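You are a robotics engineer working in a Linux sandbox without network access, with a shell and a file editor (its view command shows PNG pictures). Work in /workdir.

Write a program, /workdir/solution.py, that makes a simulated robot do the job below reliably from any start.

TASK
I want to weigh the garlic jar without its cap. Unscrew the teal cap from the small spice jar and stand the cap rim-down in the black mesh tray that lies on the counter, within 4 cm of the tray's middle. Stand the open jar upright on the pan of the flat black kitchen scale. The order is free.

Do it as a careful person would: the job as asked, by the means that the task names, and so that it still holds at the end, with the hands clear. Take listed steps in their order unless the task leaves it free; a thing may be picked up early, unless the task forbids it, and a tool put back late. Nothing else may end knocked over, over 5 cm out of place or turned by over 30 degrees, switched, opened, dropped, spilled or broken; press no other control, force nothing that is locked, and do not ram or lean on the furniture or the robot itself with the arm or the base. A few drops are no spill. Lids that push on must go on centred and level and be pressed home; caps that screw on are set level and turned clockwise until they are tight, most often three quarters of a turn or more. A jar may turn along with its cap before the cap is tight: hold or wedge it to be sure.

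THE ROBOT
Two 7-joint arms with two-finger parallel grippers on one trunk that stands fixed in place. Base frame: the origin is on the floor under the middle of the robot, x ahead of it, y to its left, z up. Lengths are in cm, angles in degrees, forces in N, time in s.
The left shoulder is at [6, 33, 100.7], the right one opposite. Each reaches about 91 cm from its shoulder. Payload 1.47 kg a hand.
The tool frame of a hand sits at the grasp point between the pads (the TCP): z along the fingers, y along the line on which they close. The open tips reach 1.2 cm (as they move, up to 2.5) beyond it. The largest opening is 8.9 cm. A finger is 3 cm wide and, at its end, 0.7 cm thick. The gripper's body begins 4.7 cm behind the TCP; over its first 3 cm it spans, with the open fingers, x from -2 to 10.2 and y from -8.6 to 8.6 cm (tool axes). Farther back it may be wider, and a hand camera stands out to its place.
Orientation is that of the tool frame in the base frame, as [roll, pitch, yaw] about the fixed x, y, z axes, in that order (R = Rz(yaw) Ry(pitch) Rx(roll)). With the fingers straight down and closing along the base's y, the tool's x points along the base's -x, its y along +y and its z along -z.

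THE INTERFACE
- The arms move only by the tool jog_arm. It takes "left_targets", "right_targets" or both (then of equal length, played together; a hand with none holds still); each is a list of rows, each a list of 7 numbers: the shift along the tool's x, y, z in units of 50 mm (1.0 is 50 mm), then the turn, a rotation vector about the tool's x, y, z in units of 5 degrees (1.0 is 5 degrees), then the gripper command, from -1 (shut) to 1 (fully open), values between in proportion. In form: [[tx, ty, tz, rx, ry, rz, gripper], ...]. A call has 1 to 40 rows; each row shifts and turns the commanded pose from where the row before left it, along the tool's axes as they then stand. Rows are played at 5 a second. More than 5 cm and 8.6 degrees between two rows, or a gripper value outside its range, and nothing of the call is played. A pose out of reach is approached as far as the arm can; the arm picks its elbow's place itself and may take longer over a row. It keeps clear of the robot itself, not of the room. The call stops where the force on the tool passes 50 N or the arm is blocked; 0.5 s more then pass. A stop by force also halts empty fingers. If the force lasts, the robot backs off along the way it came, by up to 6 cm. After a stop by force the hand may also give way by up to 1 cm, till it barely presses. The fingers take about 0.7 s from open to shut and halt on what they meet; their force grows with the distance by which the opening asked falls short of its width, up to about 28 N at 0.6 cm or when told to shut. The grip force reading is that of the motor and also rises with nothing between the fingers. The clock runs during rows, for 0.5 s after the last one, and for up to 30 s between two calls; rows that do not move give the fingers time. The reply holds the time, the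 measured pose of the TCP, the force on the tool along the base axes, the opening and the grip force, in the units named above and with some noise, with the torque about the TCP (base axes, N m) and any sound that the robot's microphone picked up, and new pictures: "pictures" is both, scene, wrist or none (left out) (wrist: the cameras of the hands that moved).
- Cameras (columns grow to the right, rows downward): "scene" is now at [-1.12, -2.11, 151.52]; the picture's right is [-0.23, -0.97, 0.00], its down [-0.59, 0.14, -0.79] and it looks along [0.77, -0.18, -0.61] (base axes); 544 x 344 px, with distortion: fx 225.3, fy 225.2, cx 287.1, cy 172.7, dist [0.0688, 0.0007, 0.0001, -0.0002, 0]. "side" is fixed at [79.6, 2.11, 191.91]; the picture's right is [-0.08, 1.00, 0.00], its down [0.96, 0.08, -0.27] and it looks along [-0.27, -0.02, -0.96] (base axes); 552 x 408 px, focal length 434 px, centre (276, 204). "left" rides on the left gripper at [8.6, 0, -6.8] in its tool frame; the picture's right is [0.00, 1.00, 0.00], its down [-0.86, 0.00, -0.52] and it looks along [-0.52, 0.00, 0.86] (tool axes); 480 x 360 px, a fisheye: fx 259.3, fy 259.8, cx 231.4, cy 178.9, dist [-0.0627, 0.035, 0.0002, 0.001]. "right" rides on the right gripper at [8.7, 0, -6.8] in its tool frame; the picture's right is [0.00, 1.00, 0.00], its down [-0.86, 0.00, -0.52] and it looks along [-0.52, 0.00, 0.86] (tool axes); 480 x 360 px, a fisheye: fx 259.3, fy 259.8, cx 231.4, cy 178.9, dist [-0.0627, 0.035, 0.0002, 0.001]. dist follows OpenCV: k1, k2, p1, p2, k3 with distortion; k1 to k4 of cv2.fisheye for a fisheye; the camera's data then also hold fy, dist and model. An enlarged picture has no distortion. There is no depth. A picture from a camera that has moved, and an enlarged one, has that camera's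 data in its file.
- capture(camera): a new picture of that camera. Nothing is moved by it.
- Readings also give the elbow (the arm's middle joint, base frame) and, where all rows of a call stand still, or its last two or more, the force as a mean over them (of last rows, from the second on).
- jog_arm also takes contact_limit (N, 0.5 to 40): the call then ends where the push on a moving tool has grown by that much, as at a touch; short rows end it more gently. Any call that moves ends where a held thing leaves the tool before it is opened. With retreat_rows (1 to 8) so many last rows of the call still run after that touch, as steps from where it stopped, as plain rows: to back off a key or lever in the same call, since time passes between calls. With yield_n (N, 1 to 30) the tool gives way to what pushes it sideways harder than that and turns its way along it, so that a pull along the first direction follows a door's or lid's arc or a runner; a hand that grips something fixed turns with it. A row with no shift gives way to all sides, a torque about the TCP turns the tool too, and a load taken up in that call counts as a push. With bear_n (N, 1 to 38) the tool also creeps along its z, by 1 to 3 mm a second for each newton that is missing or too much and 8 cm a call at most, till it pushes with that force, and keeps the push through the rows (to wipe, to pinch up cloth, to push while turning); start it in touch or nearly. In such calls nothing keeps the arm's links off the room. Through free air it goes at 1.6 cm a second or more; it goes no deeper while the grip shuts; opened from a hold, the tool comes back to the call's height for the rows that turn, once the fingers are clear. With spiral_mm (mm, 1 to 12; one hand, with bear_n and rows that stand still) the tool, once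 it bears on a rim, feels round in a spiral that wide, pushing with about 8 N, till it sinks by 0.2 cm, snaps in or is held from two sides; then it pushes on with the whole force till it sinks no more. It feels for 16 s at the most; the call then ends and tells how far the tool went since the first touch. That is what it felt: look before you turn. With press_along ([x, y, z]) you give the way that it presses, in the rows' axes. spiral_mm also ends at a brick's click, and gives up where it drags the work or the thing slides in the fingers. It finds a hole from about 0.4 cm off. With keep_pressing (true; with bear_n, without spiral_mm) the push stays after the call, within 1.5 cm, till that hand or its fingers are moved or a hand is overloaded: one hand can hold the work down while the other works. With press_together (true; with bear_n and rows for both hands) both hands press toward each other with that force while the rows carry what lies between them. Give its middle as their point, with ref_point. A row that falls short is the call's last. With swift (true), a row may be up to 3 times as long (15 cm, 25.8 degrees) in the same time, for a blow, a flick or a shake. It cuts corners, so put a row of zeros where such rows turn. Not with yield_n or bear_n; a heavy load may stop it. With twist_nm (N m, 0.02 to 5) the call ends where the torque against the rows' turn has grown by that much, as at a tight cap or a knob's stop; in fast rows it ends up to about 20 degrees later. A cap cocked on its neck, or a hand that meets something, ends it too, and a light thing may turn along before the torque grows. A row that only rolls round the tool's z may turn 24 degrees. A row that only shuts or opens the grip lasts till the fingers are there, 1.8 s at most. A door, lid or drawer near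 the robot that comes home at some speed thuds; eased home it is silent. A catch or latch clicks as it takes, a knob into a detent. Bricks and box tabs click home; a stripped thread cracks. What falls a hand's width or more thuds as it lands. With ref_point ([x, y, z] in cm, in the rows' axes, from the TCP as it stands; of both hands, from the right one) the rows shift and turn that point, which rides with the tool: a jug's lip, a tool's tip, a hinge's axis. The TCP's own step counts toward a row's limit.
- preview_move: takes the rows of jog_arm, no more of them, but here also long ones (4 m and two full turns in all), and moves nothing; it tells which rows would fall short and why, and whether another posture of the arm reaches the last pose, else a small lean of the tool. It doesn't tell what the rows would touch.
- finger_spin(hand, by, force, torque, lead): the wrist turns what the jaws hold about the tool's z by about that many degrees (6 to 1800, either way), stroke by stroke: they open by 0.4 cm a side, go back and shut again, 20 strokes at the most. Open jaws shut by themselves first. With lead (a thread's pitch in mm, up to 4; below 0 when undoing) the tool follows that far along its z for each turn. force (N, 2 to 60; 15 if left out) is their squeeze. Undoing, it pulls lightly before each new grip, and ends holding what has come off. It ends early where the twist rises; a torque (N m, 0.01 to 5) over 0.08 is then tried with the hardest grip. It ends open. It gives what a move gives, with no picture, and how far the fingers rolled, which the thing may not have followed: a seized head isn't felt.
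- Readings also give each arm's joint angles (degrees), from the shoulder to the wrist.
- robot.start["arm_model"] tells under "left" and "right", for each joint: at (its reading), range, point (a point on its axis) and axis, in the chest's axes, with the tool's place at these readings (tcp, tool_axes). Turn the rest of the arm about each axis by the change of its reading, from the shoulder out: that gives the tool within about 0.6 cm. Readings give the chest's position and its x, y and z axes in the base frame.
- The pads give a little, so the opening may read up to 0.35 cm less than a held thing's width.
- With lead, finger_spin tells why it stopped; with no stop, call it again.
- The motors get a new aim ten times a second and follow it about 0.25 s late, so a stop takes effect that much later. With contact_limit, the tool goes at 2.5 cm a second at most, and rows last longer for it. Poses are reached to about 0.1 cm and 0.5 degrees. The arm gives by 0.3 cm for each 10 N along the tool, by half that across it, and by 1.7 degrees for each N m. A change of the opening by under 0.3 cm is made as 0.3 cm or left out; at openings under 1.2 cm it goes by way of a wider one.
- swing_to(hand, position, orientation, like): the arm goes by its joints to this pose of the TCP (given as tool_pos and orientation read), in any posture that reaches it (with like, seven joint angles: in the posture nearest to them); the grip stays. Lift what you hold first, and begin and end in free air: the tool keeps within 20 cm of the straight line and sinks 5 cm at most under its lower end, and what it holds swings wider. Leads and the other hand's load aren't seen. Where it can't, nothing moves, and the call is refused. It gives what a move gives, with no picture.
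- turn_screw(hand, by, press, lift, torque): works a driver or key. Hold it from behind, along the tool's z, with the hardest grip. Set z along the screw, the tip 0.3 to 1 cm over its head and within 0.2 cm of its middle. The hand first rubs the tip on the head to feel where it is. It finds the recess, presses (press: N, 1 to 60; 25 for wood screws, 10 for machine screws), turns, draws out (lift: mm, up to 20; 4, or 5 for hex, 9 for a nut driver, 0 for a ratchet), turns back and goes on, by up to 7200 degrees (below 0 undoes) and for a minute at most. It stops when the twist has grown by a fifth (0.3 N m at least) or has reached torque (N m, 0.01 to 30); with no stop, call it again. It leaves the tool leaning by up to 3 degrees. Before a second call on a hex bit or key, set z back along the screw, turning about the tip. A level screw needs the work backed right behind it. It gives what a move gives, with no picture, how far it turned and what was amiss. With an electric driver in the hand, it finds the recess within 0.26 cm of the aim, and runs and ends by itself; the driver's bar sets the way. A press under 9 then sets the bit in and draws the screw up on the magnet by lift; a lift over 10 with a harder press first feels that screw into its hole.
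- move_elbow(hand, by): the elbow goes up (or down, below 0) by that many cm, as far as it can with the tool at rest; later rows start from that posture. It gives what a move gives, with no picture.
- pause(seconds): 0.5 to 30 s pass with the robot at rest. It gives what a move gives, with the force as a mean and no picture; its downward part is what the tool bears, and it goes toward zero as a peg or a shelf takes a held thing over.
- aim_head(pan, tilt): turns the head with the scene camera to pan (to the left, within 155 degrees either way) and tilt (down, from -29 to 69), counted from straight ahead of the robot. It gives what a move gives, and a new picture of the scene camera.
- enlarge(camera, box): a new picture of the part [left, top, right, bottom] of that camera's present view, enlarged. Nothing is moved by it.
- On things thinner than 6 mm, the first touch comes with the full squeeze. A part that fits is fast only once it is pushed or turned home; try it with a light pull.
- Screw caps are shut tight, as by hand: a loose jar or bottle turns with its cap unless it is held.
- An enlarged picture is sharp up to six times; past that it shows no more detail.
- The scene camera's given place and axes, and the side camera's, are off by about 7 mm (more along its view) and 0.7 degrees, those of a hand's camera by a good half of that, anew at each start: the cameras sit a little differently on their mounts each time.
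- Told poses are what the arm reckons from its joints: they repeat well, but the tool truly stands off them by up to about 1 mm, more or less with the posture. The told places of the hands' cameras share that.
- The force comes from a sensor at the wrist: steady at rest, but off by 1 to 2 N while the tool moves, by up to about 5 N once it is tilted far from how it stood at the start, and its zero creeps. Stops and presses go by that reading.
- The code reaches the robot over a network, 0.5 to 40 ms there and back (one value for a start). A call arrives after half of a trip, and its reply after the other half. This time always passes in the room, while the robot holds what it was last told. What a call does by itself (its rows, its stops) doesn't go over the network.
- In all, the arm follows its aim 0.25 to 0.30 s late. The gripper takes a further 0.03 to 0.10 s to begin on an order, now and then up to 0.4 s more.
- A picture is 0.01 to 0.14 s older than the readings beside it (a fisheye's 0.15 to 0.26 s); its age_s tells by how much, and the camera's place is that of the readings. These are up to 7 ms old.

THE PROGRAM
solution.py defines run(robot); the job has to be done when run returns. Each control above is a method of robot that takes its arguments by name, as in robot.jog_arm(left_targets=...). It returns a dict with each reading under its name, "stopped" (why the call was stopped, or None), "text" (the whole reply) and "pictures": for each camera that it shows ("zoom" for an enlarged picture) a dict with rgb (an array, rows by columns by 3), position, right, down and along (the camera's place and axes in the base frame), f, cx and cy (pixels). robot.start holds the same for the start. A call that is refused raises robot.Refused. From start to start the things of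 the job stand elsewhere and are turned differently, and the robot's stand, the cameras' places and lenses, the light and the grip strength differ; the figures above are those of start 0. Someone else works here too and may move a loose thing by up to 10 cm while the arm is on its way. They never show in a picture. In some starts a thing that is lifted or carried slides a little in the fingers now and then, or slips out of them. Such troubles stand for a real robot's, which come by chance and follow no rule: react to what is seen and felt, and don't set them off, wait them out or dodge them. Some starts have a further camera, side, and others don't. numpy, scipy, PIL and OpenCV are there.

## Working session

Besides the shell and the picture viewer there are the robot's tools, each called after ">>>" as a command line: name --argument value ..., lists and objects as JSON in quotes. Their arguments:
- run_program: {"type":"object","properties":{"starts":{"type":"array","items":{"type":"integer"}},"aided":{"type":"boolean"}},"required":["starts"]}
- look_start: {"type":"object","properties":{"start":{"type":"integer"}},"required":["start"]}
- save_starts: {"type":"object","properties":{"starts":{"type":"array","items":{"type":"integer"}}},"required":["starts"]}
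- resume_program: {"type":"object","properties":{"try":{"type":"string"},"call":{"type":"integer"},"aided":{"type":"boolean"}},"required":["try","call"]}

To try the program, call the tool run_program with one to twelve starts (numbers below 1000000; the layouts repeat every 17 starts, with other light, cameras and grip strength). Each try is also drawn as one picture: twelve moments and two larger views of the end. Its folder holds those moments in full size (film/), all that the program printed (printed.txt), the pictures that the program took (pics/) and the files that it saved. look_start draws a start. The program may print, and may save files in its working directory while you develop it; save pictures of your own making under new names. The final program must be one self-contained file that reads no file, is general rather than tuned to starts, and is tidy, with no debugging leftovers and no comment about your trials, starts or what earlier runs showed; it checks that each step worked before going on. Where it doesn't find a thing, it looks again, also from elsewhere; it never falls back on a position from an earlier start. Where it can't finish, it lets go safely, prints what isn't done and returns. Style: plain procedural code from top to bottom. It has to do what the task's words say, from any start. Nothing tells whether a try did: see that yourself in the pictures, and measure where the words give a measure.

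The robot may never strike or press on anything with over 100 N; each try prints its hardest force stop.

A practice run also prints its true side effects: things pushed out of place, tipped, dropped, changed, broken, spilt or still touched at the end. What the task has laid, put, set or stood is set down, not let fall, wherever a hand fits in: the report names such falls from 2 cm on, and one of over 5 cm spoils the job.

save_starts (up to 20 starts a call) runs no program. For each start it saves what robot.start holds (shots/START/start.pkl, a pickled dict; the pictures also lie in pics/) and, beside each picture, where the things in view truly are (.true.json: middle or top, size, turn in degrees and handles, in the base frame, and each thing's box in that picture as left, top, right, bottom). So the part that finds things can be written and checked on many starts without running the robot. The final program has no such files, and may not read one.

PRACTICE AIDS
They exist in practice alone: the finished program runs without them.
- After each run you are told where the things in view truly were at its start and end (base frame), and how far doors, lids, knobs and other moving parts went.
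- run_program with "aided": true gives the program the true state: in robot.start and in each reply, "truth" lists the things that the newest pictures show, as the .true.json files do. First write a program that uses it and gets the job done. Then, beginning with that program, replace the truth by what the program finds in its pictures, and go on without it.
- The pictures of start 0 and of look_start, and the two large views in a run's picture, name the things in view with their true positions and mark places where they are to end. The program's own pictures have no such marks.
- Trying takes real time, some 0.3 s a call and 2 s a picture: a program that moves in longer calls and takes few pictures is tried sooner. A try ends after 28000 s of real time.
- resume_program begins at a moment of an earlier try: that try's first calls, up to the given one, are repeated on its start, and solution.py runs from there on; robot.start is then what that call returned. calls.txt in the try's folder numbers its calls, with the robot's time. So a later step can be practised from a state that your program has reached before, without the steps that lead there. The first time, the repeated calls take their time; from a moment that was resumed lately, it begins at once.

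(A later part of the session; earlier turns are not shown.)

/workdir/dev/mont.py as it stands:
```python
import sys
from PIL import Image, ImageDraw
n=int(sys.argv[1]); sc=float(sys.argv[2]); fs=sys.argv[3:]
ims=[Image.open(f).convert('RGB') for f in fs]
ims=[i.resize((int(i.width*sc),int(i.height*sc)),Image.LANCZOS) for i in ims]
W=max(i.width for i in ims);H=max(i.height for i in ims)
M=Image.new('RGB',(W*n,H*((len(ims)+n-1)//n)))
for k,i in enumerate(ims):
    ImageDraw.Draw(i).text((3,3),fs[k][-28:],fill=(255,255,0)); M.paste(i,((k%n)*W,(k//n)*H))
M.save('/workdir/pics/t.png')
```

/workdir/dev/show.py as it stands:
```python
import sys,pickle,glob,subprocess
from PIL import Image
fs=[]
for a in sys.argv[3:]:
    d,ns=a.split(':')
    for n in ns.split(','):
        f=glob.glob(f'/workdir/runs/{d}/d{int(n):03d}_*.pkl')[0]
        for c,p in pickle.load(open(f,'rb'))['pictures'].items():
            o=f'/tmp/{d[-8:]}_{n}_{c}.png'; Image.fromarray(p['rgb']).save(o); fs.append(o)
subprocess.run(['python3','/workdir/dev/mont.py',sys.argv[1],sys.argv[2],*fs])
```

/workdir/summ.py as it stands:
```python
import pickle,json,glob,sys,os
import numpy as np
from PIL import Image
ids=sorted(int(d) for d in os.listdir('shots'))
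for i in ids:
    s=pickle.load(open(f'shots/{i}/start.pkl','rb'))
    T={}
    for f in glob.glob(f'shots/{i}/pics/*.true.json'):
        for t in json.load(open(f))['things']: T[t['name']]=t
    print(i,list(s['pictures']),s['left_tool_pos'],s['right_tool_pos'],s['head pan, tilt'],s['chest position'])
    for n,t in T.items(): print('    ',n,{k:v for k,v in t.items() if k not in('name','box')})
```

>>> run_program --starts '[103,105,106,109]'

```text
start 103: the program ran to its end; ended at 175 s after 98 calls; force stops 0; side effects: none; picture: runs/013_start103/film.png
truly, at the start (base frame, cm): spice jar middle [62.2, 24.7, 96.0], turned -27.0 degrees; lid middle [62.2, 24.7, 100.4], turned -27.0 degrees; bottom drying tray top [60.0, -18.0, 91.5], turned -90.0 degrees; kitchen scale pan top [80.8, 15.0, 92.8], turned -90.0 degrees; bottom drying tray middle [60.0, -18.3, 91.6], turned -90.0 degrees
truly, at the end (base frame, cm): spice jar middle [80.5, 16.1, 97.8], turned -25.0 degrees; lid middle [60.5, -18.5, 92.4], turned -120.0 degrees; bottom drying tray top [60.0, -18.0, 91.5], turned -90.0 degrees; kitchen scale pan top [80.8, 15.0, 92.8], turned -90.0 degrees; kitchen scale middle [79.0, 15.0, 91.9], turned -90.0 degrees; grey hose plug middle [79.6, 29.9, 91.6], turned 61.0 degrees; kitchen scale tare button middle [70.4, 9.5, 92.9], slid to -0.0 (shut 0.0, open 0.2); bottom drying tray middle [60.0, -18.3, 91.6], turned -90.0 degrees; clear hose middle [94.0, 41.5, 96.6]; sealer lid middle [102.5, 22.0, 96.3], turned to -0.0 degrees (shut 0.0, open 100.0); lid lifter middle [74.9, -43.3, 91.9], turned 25.0 degrees; orange hose plug middle [103.5, 36.1, 98.9], turned -90.0 degrees; screw band middle [83.6, 52.2, 91.9], turned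 -90.0 degrees; flat jar lid middle [83.6, 52.2, 91.2], turned 70.0 degrees; jar sealer adapter middle [88.0, -8.0, 93.6], turned -90.0 degrees; empty pint jar middle [74.0, -55.0, 97.1], turned -80.0 degrees
truly, parts that move: top right unit drawer slides from 0 (shut) to 475 (open) mm: 0 at the start, 0 to 0 on the way, 0 at the end; kitchen scale tare button slides from 0 (shut) to 2 (open) mm: -0 at the start, -0 to -0 on the way, -0 at the end; sealer lid turns from 0 (shut) to 100 (open) degrees: -0 at the start, -0 to -0 on the way, -0 at the end; second right unit drawer slides from 0 (shut) to 475 (open) mm: 0 at the start, 0 to 0 on the way, 0 at the end; sealer lock lever turns from 0 (shut) to 75 (open) degrees: 0 at the start, 0 to 0 on the way, 0 at the end; vacuum button slides from 0 (shut) to 2 (open) mm: -0 at the start, -0 to -0 on the way, -0 at the end; seal button slides from 0 (shut) to 2 (open) mm: -0 at the start, -0 to -0 on the way, -0 at the end; stop button slides from 0 (shut) to 2 (open) mm: -0 at the start, -0 to -0 on the way, -0 at the end
Done: the cap stands in the tray and the open jar on the scale.

start 105: the program ran to its end; ended at 177 s after 101 calls; force stops 0; side effects: none; picture: runs/013_start105/film.png
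truly, at the start (base frame, cm): spice jar middle [64.4, 28.9, 96.0], turned -124.0 degrees; lid middle [64.4, 28.9, 100.4], turned -124.0 degrees; bottom drying tray top [60.0, -23.0, 91.5], turned -90.0 degrees; kitchen scale pan top [80.8, 10.0, 92.8], turned -90.0 degrees
truly, at the end (base frame, cm): spice jar middle [80.3, 9.7, 97.8], turned -146.0 degrees; lid middle [60.1, -23.1, 92.4], turned 125.0 degrees; bottom drying tray top [60.0, -23.0, 91.5], turned -90.0 degrees; kitchen scale pan top [80.8, 10.0, 92.8], turned -90.0 degrees; kitchen scale middle [79.0, 10.0, 91.9], turned -90.0 degrees; kitchen scale tare button middle [70.4, 4.5, 92.9], slid to -0.0 (shut 0.0, open 0.2); grey hose plug middle [79.6, 24.9, 91.6], turned 61.0 degrees; bottom drying tray middle [60.0, -23.3, 91.6], turned -90.0 degrees; clear hose middle [94.0, 36.5, 96.6]; sealer lid middle [102.5, 17.0, 96.3], turned to -0.0 degrees (shut 0.0, open 100.0); orange hose plug middle [103.5, 31.1, 98.9], turned -90.0 degrees; lid lifter middle [74.9, -48.3, 91.9], turned 25.0 degrees; screw band middle [83.6, 47.2, 91.9], turned -90.0 degrees; flat jar lid middle [83.6, 47.2, 91.2], turned 70.0 degrees; jar sealer adapter middle [88.0, -13.0, 93.6], turned -90.0 degrees; vacuum sealer middle [106.2, 16.9, 94.4], turned -90.0 degrees
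truly, parts that move: top right unit drawer slides from 0 (shut) to 475 (open) mm: 0 at the start, 0 to 0 on the way, 0 at the end; kitchen scale tare button slides from 0 (shut) to 2 (open) mm: -0 at the start, -0 to -0 on the way, -0 at the end; sealer lid turns from 0 (shut) to 100 (open) degrees: -0 at the start, -0 to -0 on the way, -0 at the end; second right unit drawer slides from 0 (shut) to 475 (open) mm: 0 at the start, 0 to 0 on the way, 0 at the end; sealer lock lever turns from 0 (shut) to 75 (open) degrees: 0 at the start, 0 to 0 on the way, 0 at the end; vacuum button slides from 0 (shut) to 2 (open) mm: -0 at the start, -0 to -0 on the way, -0 at the end; seal button slides from 0 (shut) to 2 (open) mm: -0 at the start, -0 to -0 on the way, -0 at the end; stop button slides from 0 (shut) to 2 (open) mm: -0 at the start, -0 to -0 on the way, -0 at the end
Done: the cap stands in the tray and the open jar on the scale.

start 106: the program ran to its end; ended at 179 s after 101 calls; force stops 0; side effects: none; picture: runs/013_start106/film.png
truly, at the start (base frame, cm): spice jar middle [50.8, 35.4, 96.0], turned 22.0 degrees; lid middle [50.8, 35.4, 100.4], turned 22.0 degrees; bottom drying tray top [60.0, -18.0, 91.5], turned -90.0 degrees; kitchen scale pan top [80.8, 15.0, 92.8], turned -90.0 degrees; bottom drying tray middle [60.0, -18.3, 91.6], turned -90.0 degrees; kitchen scale tare button middle [70.4, 9.5, 92.9], slid to -0.0 (shut 0.0, open 0.2)
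truly, at the end (base frame, cm): spice jar middle [80.8, 16.0, 97.8], turned 12.0 degrees; lid middle [60.2, -19.1, 92.4], turned -85.0 degrees; bottom drying tray top [60.0, -18.0, 91.5], turned -90.0 degrees; kitchen scale pan top [80.8, 15.0, 92.8], turned -90.0 degrees; kitchen scale middle [79.0, 15.0, 91.9], turned -90.0 degrees; grey hose plug middle [79.6, 29.9, 91.6], turned 61.0 degrees; kitchen scale tare button middle [70.4, 9.5, 92.9], slid to -0.0 (shut 0.0, open 0.2); bottom drying tray middle [60.0, -18.3, 91.6], turned -90.0 degrees; clear hose middle [94.0, 41.5, 96.6]; sealer lid middle [102.5, 22.0, 96.3], turned to -0.0 degrees (shut 0.0, open 100.0); lid lifter middle [74.9, -43.3, 91.9], turned 25.0 degrees; orange hose plug middle [103.5, 36.1, 98.9], turned -90.0 degrees; screw band middle [83.6, 52.2, 91.9], turned -90.0 degrees; flat jar lid middle [83.6, 52.2, 91.2], turned 70.0 degrees; jar sealer adapter middle [88.0, -8.0, 93.6], turned -90.0 degrees; empty pint jar middle [74.0, -55.0, 97.1], turned -80.0 degrees
truly, parts that move: kitchen scale tare button slides from 0 (shut) to 2 (open) mm: -0 at the start, -0 to -0 on the way, -0 at the end; top right unit drawer slides from 0 (shut) to 475 (open) mm: 0 at the start, 0 to 0 on the way, 0 at the end; second right unit drawer slides from 0 (shut) to 475 (open) mm: 0 at the start, 0 to 0 on the way, 0 at the end; dial turns from 0 (shut) to 355 (open) degrees: 0 at the start, 0 to 0 on the way, 0 at the end; sealer lock lever turns from 0 (shut) to 75 (open) degrees: 0 at the start, 0 to 0 on the way, 0 at the end; sealer lid turns from 0 (shut) to 100 (open) degrees: -0 at the start, -0 to -0 on the way, -0 at the end; vacuum button slides from 0 (shut) to 2 (open) mm: -0 at the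 start, -0 to -0 on the way, -0 at the end; seal button slides from 0 (shut) to 2 (open) mm: -0 at the start, -0 to -0 on the way, -0 at the end
Done: the cap stands in the tray and the open jar on the scale.

start 109: the program ran to its end; ended at 180 s after 103 calls; force stops 0; side effects: none; picture: runs/013_start109/film.png
truly, at the start (base frame, cm): spice jar middle [50.0, 31.8, 96.0], turned 53.0 degrees; lid middle [50.0, 31.8, 100.4], turned 53.0 degrees; bottom drying tray top [51.3, -22.2, 91.5], turned -94.0 degrees; kitchen scale pan top [75.8, 10.0, 92.8], turned -90.0 degrees; bottom drying tray middle [51.3, -22.5, 91.6], turned -94.0 degrees; kitchen scale tare button middle [65.4, 4.5, 92.9], slid to -0.0 (shut 0.0, open 0.2)
truly, at the end (base frame, cm): spice jar middle [75.1, 10.9, 97.8], turned 49.0 degrees; lid middle [52.5, -22.0, 92.4], turned -51.0 degrees; bottom drying tray top [51.3, -22.2, 91.5], turned -94.0 degrees; kitchen scale pan top [75.8, 10.0, 92.8], turned -90.0 degrees; kitchen scale middle [74.0, 10.0, 91.9], turned -90.0 degrees; grey hose plug middle [74.6, 24.9, 91.6], turned 61.0 degrees; kitchen scale tare button middle [65.4, 4.5, 92.9], slid to -0.0 (shut 0.0, open 0.2); bottom drying tray middle [51.3, -22.5, 91.6], turned -94.0 degrees; clear hose middle [89.0, 36.5, 96.6]; sealer lid middle [97.5, 17.0, 96.3], turned to -0.0 degrees (shut 0.0, open 100.0); orange hose plug middle [98.5, 31.1, 98.9], turned -90.0 degrees; screw band middle [78.6, 47.2, 91.9], turned -90.0 degrees; flat jar lid middle [78.6, 47.2, 91.2], turned 70.0 degrees; lid lifter middle [69.9, -48.3, 91.9], turned 25.0 degrees; jar sealer adapter middle [83.0, -13.0, 93.6], turned -90.0 degrees; vacuum sealer middle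 [101.2, 16.9, 94.4], turned -90.0 degrees
truly, parts that move: kitchen scale tare button slides from 0 (shut) to 2 (open) mm: -0 at the start, -0 to -0 on the way, -0 at the end; top right unit drawer slides from 0 (shut) to 475 (open) mm: 0 at the start, 0 to 0 on the way, 0 at the end; second right unit drawer slides from 0 (shut) to 475 (open) mm: 0 at the start, 0 to 0 on the way, 0 at the end; sealer lock lever turns from 0 (shut) to 75 (open) degrees: 0 at the start, 0 to 0 on the way, 0 at the end; sealer lid turns from 0 (shut) to 100 (open) degrees: -0 at the start, -0 to -0 on the way, -0 at the end; vacuum button slides from 0 (shut) to 2 (open) mm: -0 at the start, -0 to -0 on the way, -0 at the end; seal button slides from 0 (shut) to 2 (open) mm: -0 at the start, -0 to -0 on the way, -0 at the end; stop button slides from 0 (shut) to 2 (open) mm: -0 at the start, -0 to -0 on the way, -0 at the end
Done: the cap stands in the tray and the open jar on the scale.
```

```bash
cd /workdir/dev && python3 summ.py 013
```

```text
Traceback (most recent call last):
  File "/workdir/dev/summ.py", line 11, in <module>
    elif 'sight_slide' in l and float(l.split()[1])>0: ev.append('slide '+l.split()[1])
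                                ~~~~~^^^^^^^^^^^^^^
ValueError: could not convert string to float: 'sight_slide/g'
```

>>> run_program --starts '[201,202,203,204,205,206,207,208,209,210,211,212]'

```text
start 201: the program ran to its end; ended at 175 s after 98 calls; force stops 0; side effects: none; picture: runs/014_start201/film.png
truly, at the start (base frame, cm): spice jar middle [51.6, 31.1, 96.0], turned 44.0 degrees; lid middle [51.6, 31.1, 100.4], turned 44.0 degrees; bottom drying tray top [60.0, -13.0, 91.5], turned -90.0 degrees; kitchen scale pan top [80.8, 20.0, 92.8], turned -90.0 degrees; bottom drying tray middle [60.0, -13.3, 91.6], turned -90.0 degrees; kitchen scale tare button middle [70.4, 14.5, 92.9], slid to -0.0 (shut 0.0, open 0.2)
truly, at the end (base frame, cm): spice jar middle [80.7, 20.4, 97.8], turned 43.0 degrees; lid middle [59.9, -13.4, 92.4], turned -54.0 degrees; bottom drying tray top [60.0, -13.0, 91.5], turned -90.0 degrees; kitchen scale pan top [80.8, 20.0, 92.8], turned -90.0 degrees; kitchen scale middle [79.0, 20.0, 91.9], turned -90.0 degrees; kitchen scale tare button middle [70.4, 14.5, 92.9], slid to -0.0 (shut 0.0, open 0.2); grey hose plug middle [79.6, 34.9, 91.6], turned 61.0 degrees; bottom drying tray middle [60.0, -13.3, 91.6], turned -90.0 degrees; clear hose middle [94.0, 46.5, 96.6]; sealer lid middle [102.5, 27.0, 96.3], turned to -0.0 degrees (shut 0.0, open 100.0); lid lifter middle [74.9, -38.3, 91.9], turned 25.0 degrees; orange hose plug middle [103.5, 41.1, 98.9], turned -90.0 degrees; screw band middle [83.6, 57.2, 91.9], turned -90.0 degrees; flat jar lid middle [83.6, 57.2, 91.2], turned 70.0 degrees; jar sealer adapter middle [88.0, -3.0, 93.6], turned -90.0 degrees; empty pint jar middle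 [74.0, -50.0, 97.1], turned -80.0 degrees
truly, parts that move: kitchen scale tare button slides from 0 (shut) to 2 (open) mm: -0 at the start, -0 to -0 on the way, -0 at the end; top right unit drawer slides from 0 (shut) to 475 (open) mm: 0 at the start, 0 to 0 on the way, 0 at the end; second right unit drawer slides from 0 (shut) to 475 (open) mm: 0 at the start, 0 to 0 on the way, 0 at the end; sealer lock lever turns from 0 (shut) to 75 (open) degrees: 0 at the start, 0 to 0 on the way, 0 at the end; sealer lid turns from 0 (shut) to 100 (open) degrees: -0 at the start, -0 to -0 on the way, -0 at the end; vacuum button slides from 0 (shut) to 2 (open) mm: -0 at the start, -0 to -0 on the way, -0 at the end; seal button slides from 0 (shut) to 2 (open) mm: -0 at the start, -0 to -0 on the way, -0 at the end; stop button slides from 0 (shut) to 2 (open) mm: -0 at the start, -0 to -0 on the way, -0 at the end
Done: the cap stands in the tray and the open jar on the scale.

start 202: the program ran to its end; ended at 170 s after 95 calls; force stops 0; side effects: none; picture: runs/014_start202/film.png
truly, at the start (base frame, cm): spice jar middle [47.7, 0.7, 96.0], turned -140.0 degrees; lid middle [47.7, 0.7, 100.4], turned -140.0 degrees; bottom drying tray top [45.0, -23.0, 91.5], turned -90.0 degrees; kitchen scale pan top [65.8, 10.0, 92.8], turned -90.0 degrees; kitchen scale tare button middle [55.4, 4.5, 92.9], slid to -0.0 (shut 0.0, open 0.2); bottom drying tray middle [45.0, -23.3, 91.6], turned -90.0 degrees; kitchen scale middle [64.0, 10.0, 91.9], turned -90.0 degrees; grey hose plug middle [64.6, 24.9, 91.6], turned 61.0 degrees
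truly, at the end (base frame, cm): spice jar middle [65.6, 9.9, 97.8], turned -120.0 degrees; lid middle [45.1, -22.5, 92.4], turned 133.0 degrees; bottom drying tray top [45.0, -23.0, 91.5], turned -90.0 degrees; kitchen scale pan top [65.8, 10.0, 92.8], turned -90.0 degrees; kitchen scale middle [64.0, 10.0, 91.9], turned -90.0 degrees; grey hose plug middle [64.6, 24.9, 91.6], turned 61.0 degrees; kitchen scale tare button middle [55.4, 4.5, 92.9], slid to -0.0 (shut 0.0, open 0.2); bottom drying tray middle [45.0, -23.3, 91.6], turned -90.0 degrees; clear hose middle [79.0, 36.5, 96.6]; sealer lid middle [87.5, 17.1, 96.3], turned to -0.0 degrees (shut 0.0, open 100.0); orange hose plug middle [88.5, 31.1, 98.9], turned -90.0 degrees; screw band middle [68.6, 47.2, 91.9], turned -90.0 degrees; lid lifter middle [59.9, -48.3, 91.9], turned 25.0 degrees; jar sealer adapter middle [73.0, -13.0, 93.6], turned -90.0 degrees; vacuum sealer middle [91.2, 16.9, 94.4], turned -90.0 degrees; empty pint jar middle [59.0, -60.0, 97.1], turned -80.0 degrees
truly, parts that move: kitchen scale tare button slides from 0 (shut) to 2 (open) mm: -0 at the start, -0 to -0 on the way, -0 at the end; top right unit drawer slides from 0 (shut) to 475 (open) mm: 0 at the start, 0 to 0 on the way, 0 at the end; sealer lid turns from 0 (shut) to 100 (open) degrees: -0 at the start, -0 to -0 on the way, -0 at the end; sealer lock lever turns from 0 (shut) to 75 (open) degrees: 0 at the start, 0 to 0 on the way, 0 at the end; second right unit drawer slides from 0 (shut) to 475 (open) mm: 0 at the start, 0 to 0 on the way, 0 at the end; vacuum button slides from 0 (shut) to 2 (open) mm: -0 at the start, -0 to -0 on the way, -0 at the end; seal button slides from 0 (shut) to 2 (open) mm: -0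 at the start, -0 to -0 on the way, -0 at the end; stop button slides from 0 (shut) to 2 (open) mm: -0 at the start, -0 to -0 on the way, -0 at the end
Done: the cap stands in the tray and the open jar on the scale.

start 203: the program ran to its end; ended at 176 s after 101 calls; force stops 0; side effects: none; picture: runs/014_start203/film.png
truly, at the start (base frame, cm): spice jar middle [58.3, 26.9, 96.0], turned 76.0 degrees; lid middle [58.3, 26.9, 100.4], turned 76.0 degrees; bottom drying tray top [60.0, -28.0, 91.5], turned -90.0 degrees; kitchen scale pan top [80.8, 5.0, 92.8], turned -90.0 degrees; bottom drying tray middle [60.0, -28.3, 91.6], turned -90.0 degrees; kitchen scale tare button middle [70.4, -0.5, 92.9], slid to -0.0 (shut 0.0, open 0.2)
truly, at the end (base frame, cm): spice jar middle [81.0, 5.7, 97.8], turned 65.0 degrees; lid middle [60.8, -28.4, 92.4], turned -30.0 degrees; bottom drying tray top [60.0, -28.0, 91.5], turned -90.0 degrees; kitchen scale pan top [80.8, 5.0, 92.8], turned -90.0 degrees; grey hose plug middle [79.6, 19.9, 91.6], turned 61.0 degrees; kitchen scale middle [79.0, 5.0, 91.9], turned -90.0 degrees; kitchen scale tare button middle [70.4, -0.5, 92.9], slid to -0.0 (shut 0.0, open 0.2); bottom drying tray middle [60.0, -28.3, 91.6], turned -90.0 degrees; clear hose middle [94.0, 31.5, 96.6]; sealer lid middle [102.5, 12.0, 96.3], turned to -0.0 degrees (shut 0.0, open 100.0); orange hose plug middle [103.5, 26.1, 98.9], turned -90.0 degrees; screw band middle [83.5, 42.2, 91.9], turned -90.0 degrees; lid lifter middle [74.9, -53.3, 91.9], turned 25.0 degrees; flat jar lid middle [83.5, 42.2, 91.2], turned 70.0 degrees; empty pint jar middle [74.0, -65.0, 97.1], turned -80.0 degrees; vacuum sealer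 middle [106.2, 11.9, 94.4], turned -90.0 degrees
truly, parts that move: kitchen scale tare button slides from 0 (shut) to 2 (open) mm: -0 at the start, -0 to -0 on the way, -0 at the end; top right unit drawer slides from 0 (shut) to 475 (open) mm: 0 at the start, 0 to 0 on the way, 0 at the end; second right unit drawer slides from 0 (shut) to 475 (open) mm: 0 at the start, 0 to 0 on the way, 0 at the end; sealer lock lever turns from 0 (shut) to 75 (open) degrees: 0 at the start, 0 to 0 on the way, 0 at the end; sealer lid turns from 0 (shut) to 100 (open) degrees: -0 at the start, -0 to -0 on the way, -0 at the end; vacuum button slides from 0 (shut) to 2 (open) mm: -0 at the start, -0 to -0 on the way, -0 at the end; seal button slides from 0 (shut) to 2 (open) mm: -0 at the start, -0 to -0 on the way, -0 at the end; stop button slides from 0 (shut) to 2 (open) mm: -0 at the start, -0 to -0 on the way, -0 at the end
Done: the cap stands in the tray and the open jar on the scale.

start 204: the program ran to its end; ended at 175 s after 98 calls; force stops 0; side effects: none; picture: runs/014_start204/film.png
truly, at the start (base frame, cm): spice jar middle [49.7, 26.5, 96.0], turned 47.0 degrees; lid middle [49.7, 26.5, 100.4], turned 47.0 degrees; bottom drying tray top [60.0, -18.0, 91.5], turned -90.0 degrees; kitchen scale pan top [80.8, 15.0, 92.8], turned -90.0 degrees; bottom drying tray middle [60.0, -18.3, 91.6], turned -90.0 degrees
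truly, at the end (base frame, cm): spice jar middle [81.1, 15.9, 97.8], turned 53.0 degrees; lid middle [60.4, -18.5, 92.4], turned -44.0 degrees; bottom drying tray top [60.0, -18.0, 91.5], turned -90.0 degrees; kitchen scale pan top [80.8, 15.0, 92.8], turned -90.0 degrees; kitchen scale middle [79.0, 15.0, 91.9], turned -90.0 degrees; grey hose plug middle [79.6, 29.9, 91.6], turned 61.0 degrees; kitchen scale tare button middle [70.4, 9.5, 92.9], slid to -0.0 (shut 0.0, open 0.2); bottom drying tray middle [60.0, -18.3, 91.6], turned -90.0 degrees; clear hose middle [94.0, 41.5, 96.6]; sealer lid middle [102.5, 22.1, 96.3], turned to -0.0 degrees (shut 0.0, open 100.0); orange hose plug middle [103.5, 36.1, 98.9], turned -90.0 degrees; lid lifter middle [75.0, -43.3, 91.9], turned 25.0 degrees; screw band middle [83.5, 52.2, 91.9], turned -90.0 degrees; flat jar lid middle [83.5, 52.2, 91.2], turned 70.0 degrees; jar sealer adapter middle [88.0, -8.0, 93.6], turned -90.0 degrees; empty pint jar middle [74.0, -55.0, 97.1], turned -80.0 degrees
truly, parts that move: top right unit drawer slides from 0 (shut) to 475 (open) mm: 0 at the start, 0 to 0 on the way, 0 at the end; kitchen scale tare button slides from 0 (shut) to 2 (open) mm: -0 at the start, -0 to -0 on the way, -0 at the end; second right unit drawer slides from 0 (shut) to 475 (open) mm: 0 at the start, 0 to 0 on the way, 0 at the end; sealer lock lever turns from 0 (shut) to 75 (open) degrees: 0 at the start, 0 to 0 on the way, 0 at the end; sealer lid turns from 0 (shut) to 100 (open) degrees: -0 at the start, -0 to -0 on the way, -0 at the end; vacuum button slides from 0 (shut) to 2 (open) mm: -0 at the start, -0 to -0 on the way, -0 at the end; seal button slides from 0 (shut) to 2 (open) mm: -0 at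 the start, -0 to -0 on the way, -0 at the end; stop button slides from 0 (shut) to 2 (open) mm: -0 at the start, -0 to -0 on the way, -0 at the end
Done: the cap stands in the tray and the open jar on the scale.

start 205: the program ran to its end; ended at 172 s after 98 calls; force stops 0; side effects: none; picture: runs/014_start205/film.png
truly, at the start (base frame, cm): spice jar middle [62.2, 24.7, 96.0], turned -27.0 degrees; lid middle [62.2, 24.7, 100.4], turned -27.0 degrees; bottom drying tray top [60.0, -18.0, 91.5], turned -90.0 degrees; kitchen scale pan top [80.8, 15.0, 92.8], turned -90.0 degrees; bottom drying tray middle [60.0, -18.3, 91.6], turned -90.0 degrees; kitchen scale tare button middle [70.4, 9.5, 92.9], slid to -0.0 (shut 0.0, open 0.2)
truly, at the end (base frame, cm): spice jar middle [80.8, 14.9, 97.8], turned -25.0 degrees; lid middle [60.0, -18.2, 92.4], turned -121.0 degrees; bottom drying tray top [60.0, -18.0, 91.5], turned -90.0 degrees; kitchen scale pan top [80.8, 15.0, 92.8], turned -90.0 degrees; kitchen scale middle [79.0, 15.0, 91.9], turned -90.0 degrees; kitchen scale tare button middle [70.4, 9.5, 92.9], slid to -0.0 (shut 0.0, open 0.2); grey hose plug middle [79.6, 29.9, 91.6], turned 61.0 degrees; bottom drying tray middle [60.0, -18.3, 91.6], turned -90.0 degrees; clear hose middle [94.0, 41.5, 96.6]; sealer lid middle [102.5, 22.0, 96.3], turned to -0.0 degrees (shut 0.0, open 100.0); lid lifter middle [74.9, -43.3, 91.9], turned 25.0 degrees; orange hose plug middle [103.5, 36.1, 98.9], turned -90.0 degrees; screw band middle [83.6, 52.2, 91.9], turned -90.0 degrees; flat jar lid middle [83.6, 52.2, 91.2], turned 70.0 degrees; jar sealer adapter middle [88.0, -8.0, 93.6], turned -90.0 degrees; empty pint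 jar middle [74.0, -55.0, 97.1], turned -80.0 degrees
truly, parts that move: kitchen scale tare button slides from 0 (shut) to 2 (open) mm: -0 at the start, -0 to -0 on the way, -0 at the end; top right unit drawer slides from 0 (shut) to 475 (open) mm: 0 at the start, 0 to 0 on the way, 0 at the end; sealer lid turns from 0 (shut) to 100 (open) degrees: -0 at the start, -0 to -0 on the way, -0 at the end; second right unit drawer slides from 0 (shut) to 475 (open) mm: 0 at the start, 0 to 0 on the way, 0 at the end; sealer lock lever turns from 0 (shut) to 75 (open) degrees: 0 at the start, 0 to 0 on the way, 0 at the end; vacuum button slides from 0 (shut) to 2 (open) mm: -0 at the start, -0 to -0 on the way, -0 at the end; seal button slides from 0 (shut) to 2 (open) mm: -0 at the start, -0 to -0 on the way, -0 at the end; stop button slides from 0 (shut) to 2 (open) mm: -0 at the start, -0 to -0 on the way, -0 at the end
Done: the cap stands in the tray and the open jar on the scale.

start 206: the program ran to its end; ended at 173 s after 96 calls; force stops 0; side effects: none; picture: runs/014_start206/film.png
truly, at the start (base frame, cm): spice jar middle [46.6, 21.9, 96.0], turned -86.0 degrees; lid middle [46.6, 21.9, 100.4], turned -86.0 degrees; bottom drying tray top [60.0, -18.0, 91.5], turned -90.0 degrees; kitchen scale pan top [80.8, 15.0, 92.8], turned -90.0 degrees; bottom drying tray middle [60.0, -18.3, 91.6], turned -90.0 degrees; grey hose plug middle [79.6, 29.9, 91.6], turned 61.0 degrees; kitchen scale tare button middle [70.4, 9.5, 92.9], slid to -0.0 (shut 0.0, open 0.2)
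truly, at the end (base frame, cm): spice jar middle [80.7, 16.0, 97.8], turned -71.0 degrees; lid middle [59.8, -18.2, 92.4], turned -169.0 degrees; bottom drying tray top [60.0, -18.0, 91.5], turned -90.0 degrees; kitchen scale pan top [80.8, 15.0, 92.8], turned -90.0 degrees; kitchen scale middle [79.0, 15.0, 91.9], turned -90.0 degrees; grey hose plug middle [79.6, 29.9, 91.6], turned 61.0 degrees; kitchen scale tare button middle [70.4, 9.5, 92.9], slid to -0.0 (shut 0.0, open 0.2); bottom drying tray middle [60.0, -18.3, 91.6], turned -90.0 degrees; clear hose middle [94.0, 41.5, 96.6]; sealer lid middle [102.5, 22.0, 96.3], turned to -0.0 degrees (shut 0.0, open 100.0); orange hose plug middle [103.5, 36.1, 98.9], turned -90.0 degrees; lid lifter middle [74.9, -43.3, 91.9], turned 25.0 degrees; screw band middle [83.6, 52.2, 91.9], turned -90.0 degrees; flat jar lid middle [83.6, 52.2, 91.2], turned 70.0 degrees; jar sealer adapter middle [88.0, -8.0, 93.6], turned -90.0 degrees; vacuum sealer middle [106.2, 21.9, 94.4], turned -90.0 degrees
truly, parts that move: kitchen scale tare button slides from 0 (shut) to 2 (open) mm: -0 at the start, -0 to -0 on the way, -0 at the end; top right unit drawer slides from 0 (shut) to 475 (open) mm: 0 at the start, 0 to 0 on the way, 0 at the end; second right unit drawer slides from 0 (shut) to 475 (open) mm: 0 at the start, 0 to 0 on the way, 0 at the end; sealer lock lever turns from 0 (shut) to 75 (open) degrees: 0 at the start, 0 to 0 on the way, 0 at the end; sealer lid turns from 0 (shut) to 100 (open) degrees: -0 at the start, -0 to -0 on the way, -0 at the end; vacuum button slides from 0 (shut) to 2 (open) mm: -0 at the start, -0 to -0 on the way, -0 at the end; seal button slides from 0 (shut) to 2 (open) mm: -0 at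 the start, -0 to -0 on the way, -0 at the end; stop button slides from 0 (shut) to 2 (open) mm: -0 at the start, -0 to -0 on the way, -0 at the end
Done: the cap stands in the tray and the open jar on the scale.

start 207: the program ran to its end; ended at 179 s after 101 calls; force stops 0; side effects: none; picture: runs/014_start207/film.png
truly, at the start (base frame, cm): spice jar middle [64.4, 28.9, 96.0], turned -124.0 degrees; lid middle [64.4, 28.9, 100.4], turned -124.0 degrees; bottom drying tray top [60.0, -23.0, 91.5], turned -90.0 degrees; kitchen scale pan top [80.8, 10.0, 92.8], turned -90.0 degrees; bottom drying tray middle [60.0, -23.3, 91.6], turned -90.0 degrees; kitchen scale tare button middle [70.4, 4.5, 92.9], slid to -0.0 (shut 0.0, open 0.2)
truly, at the end (base frame, cm): spice jar middle [80.4, 10.3, 97.8], turned -140.0 degrees; lid middle [60.1, -23.2, 92.4], turned 125.0 degrees; bottom drying tray top [60.0, -23.0, 91.5], turned -90.0 degrees; kitchen scale pan top [80.8, 10.0, 92.8], turned -90.0 degrees; kitchen scale middle [79.0, 10.0, 91.9], turned -90.0 degrees; grey hose plug middle [79.6, 24.9, 91.6], turned 61.0 degrees; kitchen scale tare button middle [70.4, 4.5, 92.9], slid to -0.0 (shut 0.0, open 0.2); bottom drying tray middle [60.0, -23.3, 91.6], turned -90.0 degrees; clear hose middle [94.0, 36.5, 96.6]; sealer lid middle [102.5, 17.0, 96.3], turned to -0.0 degrees (shut 0.0, open 100.0); orange hose plug middle [103.5, 31.1, 98.9], turned -90.0 degrees; lid lifter middle [74.9, -48.3, 91.9], turned 25.0 degrees; screw band middle [83.6, 47.2, 91.9], turned -90.0 degrees; flat jar lid middle [83.6, 47.2, 91.2], turned 70.0 degrees; jar sealer adapter middle [88.0, -13.0, 93.6], turned -90.0 degrees; vacuum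 sealer middle [106.2, 16.9, 94.4], turned -90.0 degrees
truly, parts that move: kitchen scale tare button slides from 0 (shut) to 2 (open) mm: -0 at the start, -0 to -0 on the way, -0 at the end; top right unit drawer slides from 0 (shut) to 475 (open) mm: 0 at the start, 0 to 0 on the way, 0 at the end; sealer lid turns from 0 (shut) to 100 (open) degrees: -0 at the start, -0 to -0 on the way, -0 at the end; second right unit drawer slides from 0 (shut) to 475 (open) mm: 0 at the start, 0 to 0 on the way, 0 at the end; sealer lock lever turns from 0 (shut) to 75 (open) degrees: 0 at the start, 0 to 0 on the way, 0 at the end; vacuum button slides from 0 (shut) to 2 (open) mm: -0 at the start, -0 to -0 on the way, -0 at the end; seal button slides from 0 (shut) to 2 (open) mm: -0 at the start, -0 to -0 on the way, -0 at the end; stop button slides from 0 (shut) to 2 (open) mm: -0 at the start, -0 to -0 on the way, -0 at the end
Done: the cap stands in the tray and the open jar on the scale.

start 208: the program ran to its end; ended at 178 s after 101 calls; force stops 0; side effects: none; picture: runs/014_start208/film.png
truly, at the start (base frame, cm): spice jar middle [50.8, 35.4, 96.0], turned 22.0 degrees; lid middle [50.8, 35.4, 100.4], turned 22.0 degrees; bottom drying tray top [60.0, -18.0, 91.5], turned -90.0 degrees; kitchen scale pan top [80.8, 15.0, 92.8], turned -90.0 degrees
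truly, at the end (base frame, cm): spice jar middle [81.0, 15.5, 97.8], turned 17.0 degrees; lid middle [60.1, -18.4, 92.4], turned -80.0 degrees; bottom drying tray top [60.0, -18.0, 91.5], turned -90.0 degrees; kitchen scale pan top [80.8, 15.0, 92.8], turned -90.0 degrees; kitchen scale middle [79.0, 15.0, 91.9], turned -90.0 degrees; grey hose plug middle [79.6, 29.9, 91.6], turned 61.0 degrees; kitchen scale tare button middle [70.4, 9.5, 92.9], slid to -0.0 (shut 0.0, open 0.2); bottom drying tray middle [60.0, -18.3, 91.6], turned -90.0 degrees; clear hose middle [94.0, 41.5, 96.6]; sealer lid middle [102.5, 22.0, 96.3], turned to -0.0 degrees (shut 0.0, open 100.0); orange hose plug middle [103.5, 36.1, 98.9], turned -90.0 degrees; lid lifter middle [74.9, -43.3, 91.9], turned 25.0 degrees; screw band middle [83.6, 52.2, 91.9], turned -90.0 degrees; flat jar lid middle [83.6, 52.2, 91.2], turned 70.0 degrees; jar sealer adapter middle [88.0, -8.0, 93.6], turned -90.0 degrees; vacuum sealer middle [106.2, 21.9, 94.4], turned -90.0 degrees
truly, parts that move: top right unit drawer slides from 0 (shut) to 475 (open) mm: 0 at the start, 0 to 0 on the way, 0 at the end; kitchen scale tare button slides from 0 (shut) to 2 (open) mm: -0 at the start, -0 to -0 on the way, -0 at the end; second right unit drawer slides from 0 (shut) to 475 (open) mm: 0 at the start, 0 to 0 on the way, 0 at the end; sealer lock lever turns from 0 (shut) to 75 (open) degrees: 0 at the start, 0 to 0 on the way, 0 at the end; sealer lid turns from 0 (shut) to 100 (open) degrees: -0 at the start, -0 to -0 on the way, -0 at the end; vacuum button slides from 0 (shut) to 2 (open) mm: -0 at the start, -0 to -0 on the way, -0 at the end; seal button slides from 0 (shut) to 2 (open) mm: -0 at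 the start, -0 to -0 on the way, -0 at the end; stop button slides from 0 (shut) to 2 (open) mm: -0 at the start, -0 to -0 on the way, -0 at the end
Done: the cap stands in the tray and the open jar on the scale.

start 209: the program ran to its end; ended at 179 s after 101 calls; force stops 0; side effects: none; picture: runs/014_start209/film.png
truly, at the start (base frame, cm): spice jar middle [48.9, 29.3, 96.0], turned 125.0 degrees; lid middle [48.9, 29.3, 100.4], turned 125.0 degrees; bottom drying tray top [60.0, -18.0, 91.5], turned -90.0 degrees; kitchen scale pan top [80.8, 15.0, 92.8], turned -90.0 degrees; bottom drying tray middle [60.0, -18.3, 91.6], turned -90.0 degrees; kitchen scale tare button middle [70.4, 9.5, 92.9], slid to -0.0 (shut 0.0, open 0.2)
truly, at the end (base frame, cm): spice jar middle [81.2, 14.9, 97.8], turned 127.0 degrees; lid middle [60.6, -18.8, 92.4], turned 30.0 degrees; bottom drying tray top [60.0, -18.0, 91.5], turned -90.0 degrees; kitchen scale pan top [80.8, 15.0, 92.8], turned -90.0 degrees; kitchen scale middle [79.0, 15.0, 91.9], turned -90.0 degrees; kitchen scale tare button middle [70.4, 9.5, 92.9], slid to -0.0 (shut 0.0, open 0.2); grey hose plug middle [79.6, 29.9, 91.6], turned 61.0 degrees; bottom drying tray middle [60.0, -18.3, 91.6], turned -90.0 degrees; clear hose middle [94.0, 41.5, 96.6]; sealer lid middle [102.5, 22.0, 96.3], turned to -0.0 degrees (shut 0.0, open 100.0); lid lifter middle [74.9, -43.3, 91.9], turned 25.0 degrees; orange hose plug middle [103.5, 36.1, 98.9], turned -90.0 degrees; screw band middle [83.6, 52.2, 91.9], turned -90.0 degrees; flat jar lid middle [83.6, 52.2, 91.2], turned 70.0 degrees; jar sealer adapter middle [88.0, -8.0, 93.6], turned -90.0 degrees; empty pint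 jar middle [74.0, -55.0, 97.1], turned -80.0 degrees
truly, parts that move: kitchen scale tare button slides from 0 (shut) to 2 (open) mm: -0 at the start, -0 to -0 on the way, -0 at the end; top right unit drawer slides from 0 (shut) to 475 (open) mm: 0 at the start, 0 to 0 on the way, 0 at the end; second right unit drawer slides from 0 (shut) to 475 (open) mm: 0 at the start, 0 to 0 on the way, 0 at the end; dial turns from 0 (shut) to 355 (open) degrees: 0 at the start, 0 to 0 on the way, 0 at the end; sealer lock lever turns from 0 (shut) to 75 (open) degrees: 0 at the start, 0 to 0 on the way, 0 at the end; sealer lid turns from 0 (shut) to 100 (open) degrees: -0 at the start, -0 to -0 on the way, -0 at the end; vacuum button slides from 0 (shut) to 2 (open) mm: -0 at the start, -0 to -0 on the way, -0 at the end; seal button slides from 0 (shut) to 2 (open) mm: -0 at the start, -0 to -0 on the way, -0 at the end
Done: the cap stands in the tray and the open jar on the scale.

start 210: the program ran to its end; ended at 172 s after 98 calls; force stops 0; side effects: none; picture: runs/014_start210/film.png
truly, at the start (base frame, cm): spice jar middle [40.9, 19.4, 96.0], turned -12.0 degrees; lid middle [40.9, 19.4, 100.4], turned -12.0 degrees; bottom drying tray top [60.0, -23.0, 91.5], turned -90.0 degrees; kitchen scale pan top [80.8, 10.0, 92.8], turned -90.0 degrees; bottom drying tray middle [60.0, -23.3, 91.6], turned -90.0 degrees; kitchen scale tare button middle [70.4, 4.5, 92.9], slid to -0.0 (shut 0.0, open 0.2)
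truly, at the end (base frame, cm): spice jar middle [80.1, 11.3, 97.8], turned 12.0 degrees; lid middle [60.8, -23.9, 92.4], turned -84.0 degrees; bottom drying tray top [60.0, -23.0, 91.5], turned -90.0 degrees; kitchen scale pan top [80.8, 10.0, 92.8], turned -90.0 degrees; kitchen scale middle [79.0, 10.0, 91.9], turned -90.0 degrees; grey hose plug middle [79.6, 24.9, 91.6], turned 61.0 degrees; kitchen scale tare button middle [70.4, 4.5, 92.9], slid to -0.0 (shut 0.0, open 0.2); bottom drying tray middle [60.0, -23.3, 91.6], turned -90.0 degrees; clear hose middle [94.0, 36.5, 96.6]; sealer lid middle [102.5, 17.0, 96.3], turned to -0.0 degrees (shut 0.0, open 100.0); lid lifter middle [74.9, -48.3, 91.9], turned 25.0 degrees; orange hose plug middle [103.5, 31.1, 98.9], turned -90.0 degrees; screw band middle [83.6, 47.2, 91.9], turned -90.0 degrees; flat jar lid middle [83.6, 47.2, 91.2], turned 70.0 degrees; empty pint jar middle [74.0, -60.0, 97.1], turned -80.0 degrees; jar sealer adapter middle [88.0, -13.0, 93.6], turned -90.0 degrees
truly, parts that move: kitchen scale tare button slides from 0 (shut) to 2 (open) mm: -0 at the start, -0 to -0 on the way, -0 at the end; top right unit drawer slides from 0 (shut) to 475 (open) mm: 0 at the start, 0 to 0 on the way, 0 at the end; second right unit drawer slides from 0 (shut) to 475 (open) mm: 0 at the start, 0 to 0 on the way, 0 at the end; dial turns from 0 (shut) to 355 (open) degrees: 0 at the start, 0 to 0 on the way, 0 at the end; sealer lock lever turns from 0 (shut) to 75 (open) degrees: 0 at the start, 0 to 0 on the way, 0 at the end; sealer lid turns from 0 (shut) to 100 (open) degrees: -0 at the start, -0 to -0 on the way, -0 at the end; vacuum button slides from 0 (shut) to 2 (open) mm: -0 at the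 start, -0 to -0 on the way, -0 at the end; seal button slides from 0 (shut) to 2 (open) mm: -0 at the start, -0 to -0 on the way, -0 at the end
Done: the cap stands in the tray and the open jar on the scale.

start 211: the program ran to its end; ended at 186 s after 105 calls; force stops 0; side effects: none; picture: runs/014_start211/film.png
truly, at the start (base frame, cm): spice jar middle [50.0, 31.8, 96.0], turned 53.0 degrees; lid middle [50.0, 31.8, 100.4], turned 53.0 degrees; bottom drying tray top [51.3, -22.2, 91.5], turned -94.0 degrees; kitchen scale pan top [75.8, 10.0, 92.8], turned -90.0 degrees; kitchen scale tare button middle [65.4, 4.5, 92.9], slid to -0.0 (shut 0.0, open 0.2); bottom drying tray middle [51.3, -22.5, 91.6], turned -94.0 degrees; kitchen scale middle [74.0, 10.0, 91.9], turned -90.0 degrees
truly, at the end (base frame, cm): spice jar middle [76.0, 10.9, 97.8], turned 54.0 degrees; lid middle [51.4, -21.4, 92.4], turned -51.0 degrees; bottom drying tray top [51.3, -22.2, 91.5], turned -94.0 degrees; kitchen scale pan top [75.8, 10.0, 92.8], turned -90.0 degrees; kitchen scale middle [74.0, 10.0, 91.9], turned -90.0 degrees; grey hose plug middle [74.6, 24.9, 91.6], turned 61.0 degrees; kitchen scale tare button middle [65.4, 4.5, 92.9], slid to -0.0 (shut 0.0, open 0.2); bottom drying tray middle [51.3, -22.5, 91.6], turned -94.0 degrees; clear hose middle [89.0, 36.5, 96.6]; sealer lid middle [97.5, 17.0, 96.3], turned to -0.0 degrees (shut 0.0, open 100.0); orange hose plug middle [98.5, 31.1, 98.9], turned -90.0 degrees; screw band middle [78.6, 47.2, 91.9], turned -90.0 degrees; flat jar lid middle [78.6, 47.2, 91.2], turned 70.0 degrees; vacuum sealer middle [101.2, 16.9, 94.4], turned -90.0 degrees; lid lifter middle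 [69.9, -48.3, 91.9], turned 25.0 degrees; jar sealer adapter middle [83.0, -13.0, 93.6], turned -90.0 degrees
truly, parts that move: kitchen scale tare button slides from 0 (shut) to 2 (open) mm: -0 at the start, -0 to -0 on the way, -0 at the end; top right unit drawer slides from 0 (shut) to 475 (open) mm: 0 at the start, 0 to 0 on the way, 0 at the end; second right unit drawer slides from 0 (shut) to 475 (open) mm: 0 at the start, 0 to 0 on the way, 0 at the end; sealer lock lever turns from 0 (shut) to 75 (open) degrees: 0 at the start, 0 to 0 on the way, 0 at the end; sealer lid turns from 0 (shut) to 100 (open) degrees: -0 at the start, -0 to -0 on the way, -0 at the end; vacuum button slides from 0 (shut) to 2 (open) mm: -0 at the start, -0 to -0 on the way, -0 at the end; seal button slides from 0 (shut) to 2 (open) mm: -0 at the start, -0 to -0 on the way, -0 at the end; stop button slides from 0 (shut) to 2 (open) mm: -0 at the start, -0 to -0 on the way, -0 at the end
Done: the cap stands in the tray and the open jar on the scale.

start 212: the program ran to its end; ended at 175 s after 104 calls; force stops 0; side effects: none; picture: runs/014_start212/film.png
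truly, at the start (base frame, cm): spice jar middle [44.1, 20.0, 96.0], turned -148.0 degrees; lid middle [44.1, 20.0, 100.4], turned -148.0 degrees; bottom drying tray top [55.0, -33.0, 91.5], turned -90.0 degrees; kitchen scale pan top [75.8, 0.0, 92.8], turned -90.0 degrees; kitchen scale tare button middle [65.4, -5.5, 92.9], slid to -0.0 (shut 0.0, open 0.2); bottom drying tray middle [55.0, -33.3, 91.6], turned -90.0 degrees; kitchen scale middle [74.0, 0.0, 91.9], turned -90.0 degrees
truly, at the end (base frame, cm): spice jar middle [75.4, 1.1, 97.8], turned -130.0 degrees; lid middle [55.2, -33.1, 92.4], turned 134.0 degrees; bottom drying tray top [55.0, -33.0, 91.5], turned -90.0 degrees; kitchen scale pan top [75.8, 0.0, 92.8], turned -90.0 degrees; grey hose plug middle [74.6, 14.9, 91.6], turned 61.0 degrees; kitchen scale middle [74.0, 0.0, 91.9], turned -90.0 degrees; kitchen scale tare button middle [65.4, -5.5, 92.9], slid to -0.0 (shut 0.0, open 0.2); bottom drying tray middle [55.0, -33.2, 91.6], turned -90.0 degrees; clear hose middle [89.0, 26.5, 96.6]; sealer lid middle [97.5, 7.1, 96.3], turned to -0.0 degrees (shut 0.0, open 100.0); orange hose plug middle [98.5, 21.1, 98.9], turned -90.0 degrees; screw band middle [78.5, 37.2, 91.9], turned -90.0 degrees; flat jar lid middle [78.5, 37.2, 91.2], turned 70.0 degrees; lid lifter middle [70.0, -58.3, 91.9], turned 25.0 degrees; vacuum sealer middle [101.2, 6.9, 94.4], turned -90.0 degrees; empty pint jar middle [69.0, -70.0, 97.1], turned -80.0 degrees
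truly, parts that move: kitchen scale tare button slides from 0 (shut) to 2 (open) mm: -0 at the start, -0 to -0 on the way, -0 at the end; top right unit drawer slides from 0 (shut) to 475 (open) mm: 0 at the start, 0 to 0 on the way, 0 at the end; second right unit drawer slides from 0 (shut) to 475 (open) mm: 0 at the start, 0 to 0 on the way, 0 at the end; sealer lock lever turns from 0 (shut) to 75 (open) degrees: 0 at the start, 0 to 0 on the way, 0 at the end; sealer lid turns from 0 (shut) to 100 (open) degrees: -0 at the start, -0 to -0 on the way, -0 at the end; vacuum button slides from 0 (shut) to 2 (open) mm: -0 at the start, -0 to -0 on the way, -0 at the end; seal button slides from 0 (shut) to 2 (open) mm: -0 at the start, -0 to -0 on the way, -0 at the end; stop button slides from 0 (shut) to 2 (open) mm: -0 at the start, -0 to -0 on the way, -0 at the end
Done: the cap stands in the tray and the open jar on the scale.
```

```bash
cd /workdir/dev && sed -i "s/elif 'sight_slide' in l and/elif l.startswith('    sight_slide') and/" summ.py && python3 summ.py 013 && python3 summ.py 014
```

```text
103 approaches 1 takes 1 strokes 4 caps 1 | box tray? | Done
105 approaches 1 takes 1 strokes 4 caps 1 |  | Done
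106 approaches 1 takes 1 strokes 4 caps 1 | box tray?; box tray? | Done
109 approaches 1 takes 1 strokes 4 caps 1 | box tray?; box tray?; box tray?; box tray?; box tray?; box tray?; box tray?; box tray?; box tray? 0. | Done
201 approaches 1 takes 1 strokes 4 caps 1 |  | Done
202 approaches 1 takes 1 strokes 4 caps 1 |  | Done
203 approaches 1 takes 1 strokes 4 caps 1 | box scale? | Done
204 approaches 1 takes 1 strokes 4 caps 1 | box scale? | Done
205 approaches 1 takes 1 strokes 4 caps 1 |  | Done
206 approaches 1 takes 1 strokes 4 caps 1 | box tray?; box tray?; box tray?; box tray?; box tray?; box tray? | Done
207 approaches 1 takes 1 strokes 4 caps 1 | box tray? | Done
208 approaches 1 takes 1 strokes 4 caps 1 |  | Done
209 approaches 1 takes 1 strokes 4 caps 1 |  | Done
210 approaches 1 takes 1 strokes 4 caps 1 |  | Done
211 approaches 1 takes 1 strokes 4 caps 1 | box tray?; box tray?; 25:carry_jar L width 4.28->3.96 at [47.8, 23.3, 100.7]; box tray?; box tray?; box tray?; box tray?; box tray?; box tray?; box scale?; box tray?; box tray? 0. | Done
212 approaches 1 takes 1 strokes 4 caps 1 |  | Done
```

```bash
cd /workdir/dev && grep -B1 "find_box tray" ../runs/013_start109/log.txt | grep -v "^--" | paste - - | awk '{print $1,$4,$5,$6,$7,$8,$9,$10}' | tr '\n' ';'; echo; grep -B1 "find_box tray" ../runs/014_start206/log.txt | grep -v "^--" | paste - - | awk '{print $1,$7,$8,$9,$10}' | tr '\n' ';'; a=$(ls ../runs/013_start109 | grep follow_box | sed -n '2p' | cut -c2-4); b=$(ls ../runs/013_start109 | grep follow_box | tail -1 | cut -c2-4); c=$(ls ../runs/014_start206 | grep follow_box | sed -n '2p' | cut -c2-4); python3 show.py 3 1 013_start109:$a,$b 014_start206:$c
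```

```text
6 5 48 find_box tray [52.4, -22.0, 85.8];21 right find_box tray None   ;24 right find_box tray None   ;27 right find_box tray None   ;30 right find_box tray None   ;33 right find_box tray None   ;36 right find_box tray None   ;39 right find_box tray None   ;100 right find_box tray None   ;101 right find_box tray None 0.6s  ;102 5 48 find_box tray [52.4, -22.0, -4.2];
6 tray [59.8, -18.4, 90.3];21 None   ;24 None   ;27 None   ;30 None   ;33 None   ;94 None   ;95 [60.3, -19.8, 89.4] 0.6s;
```

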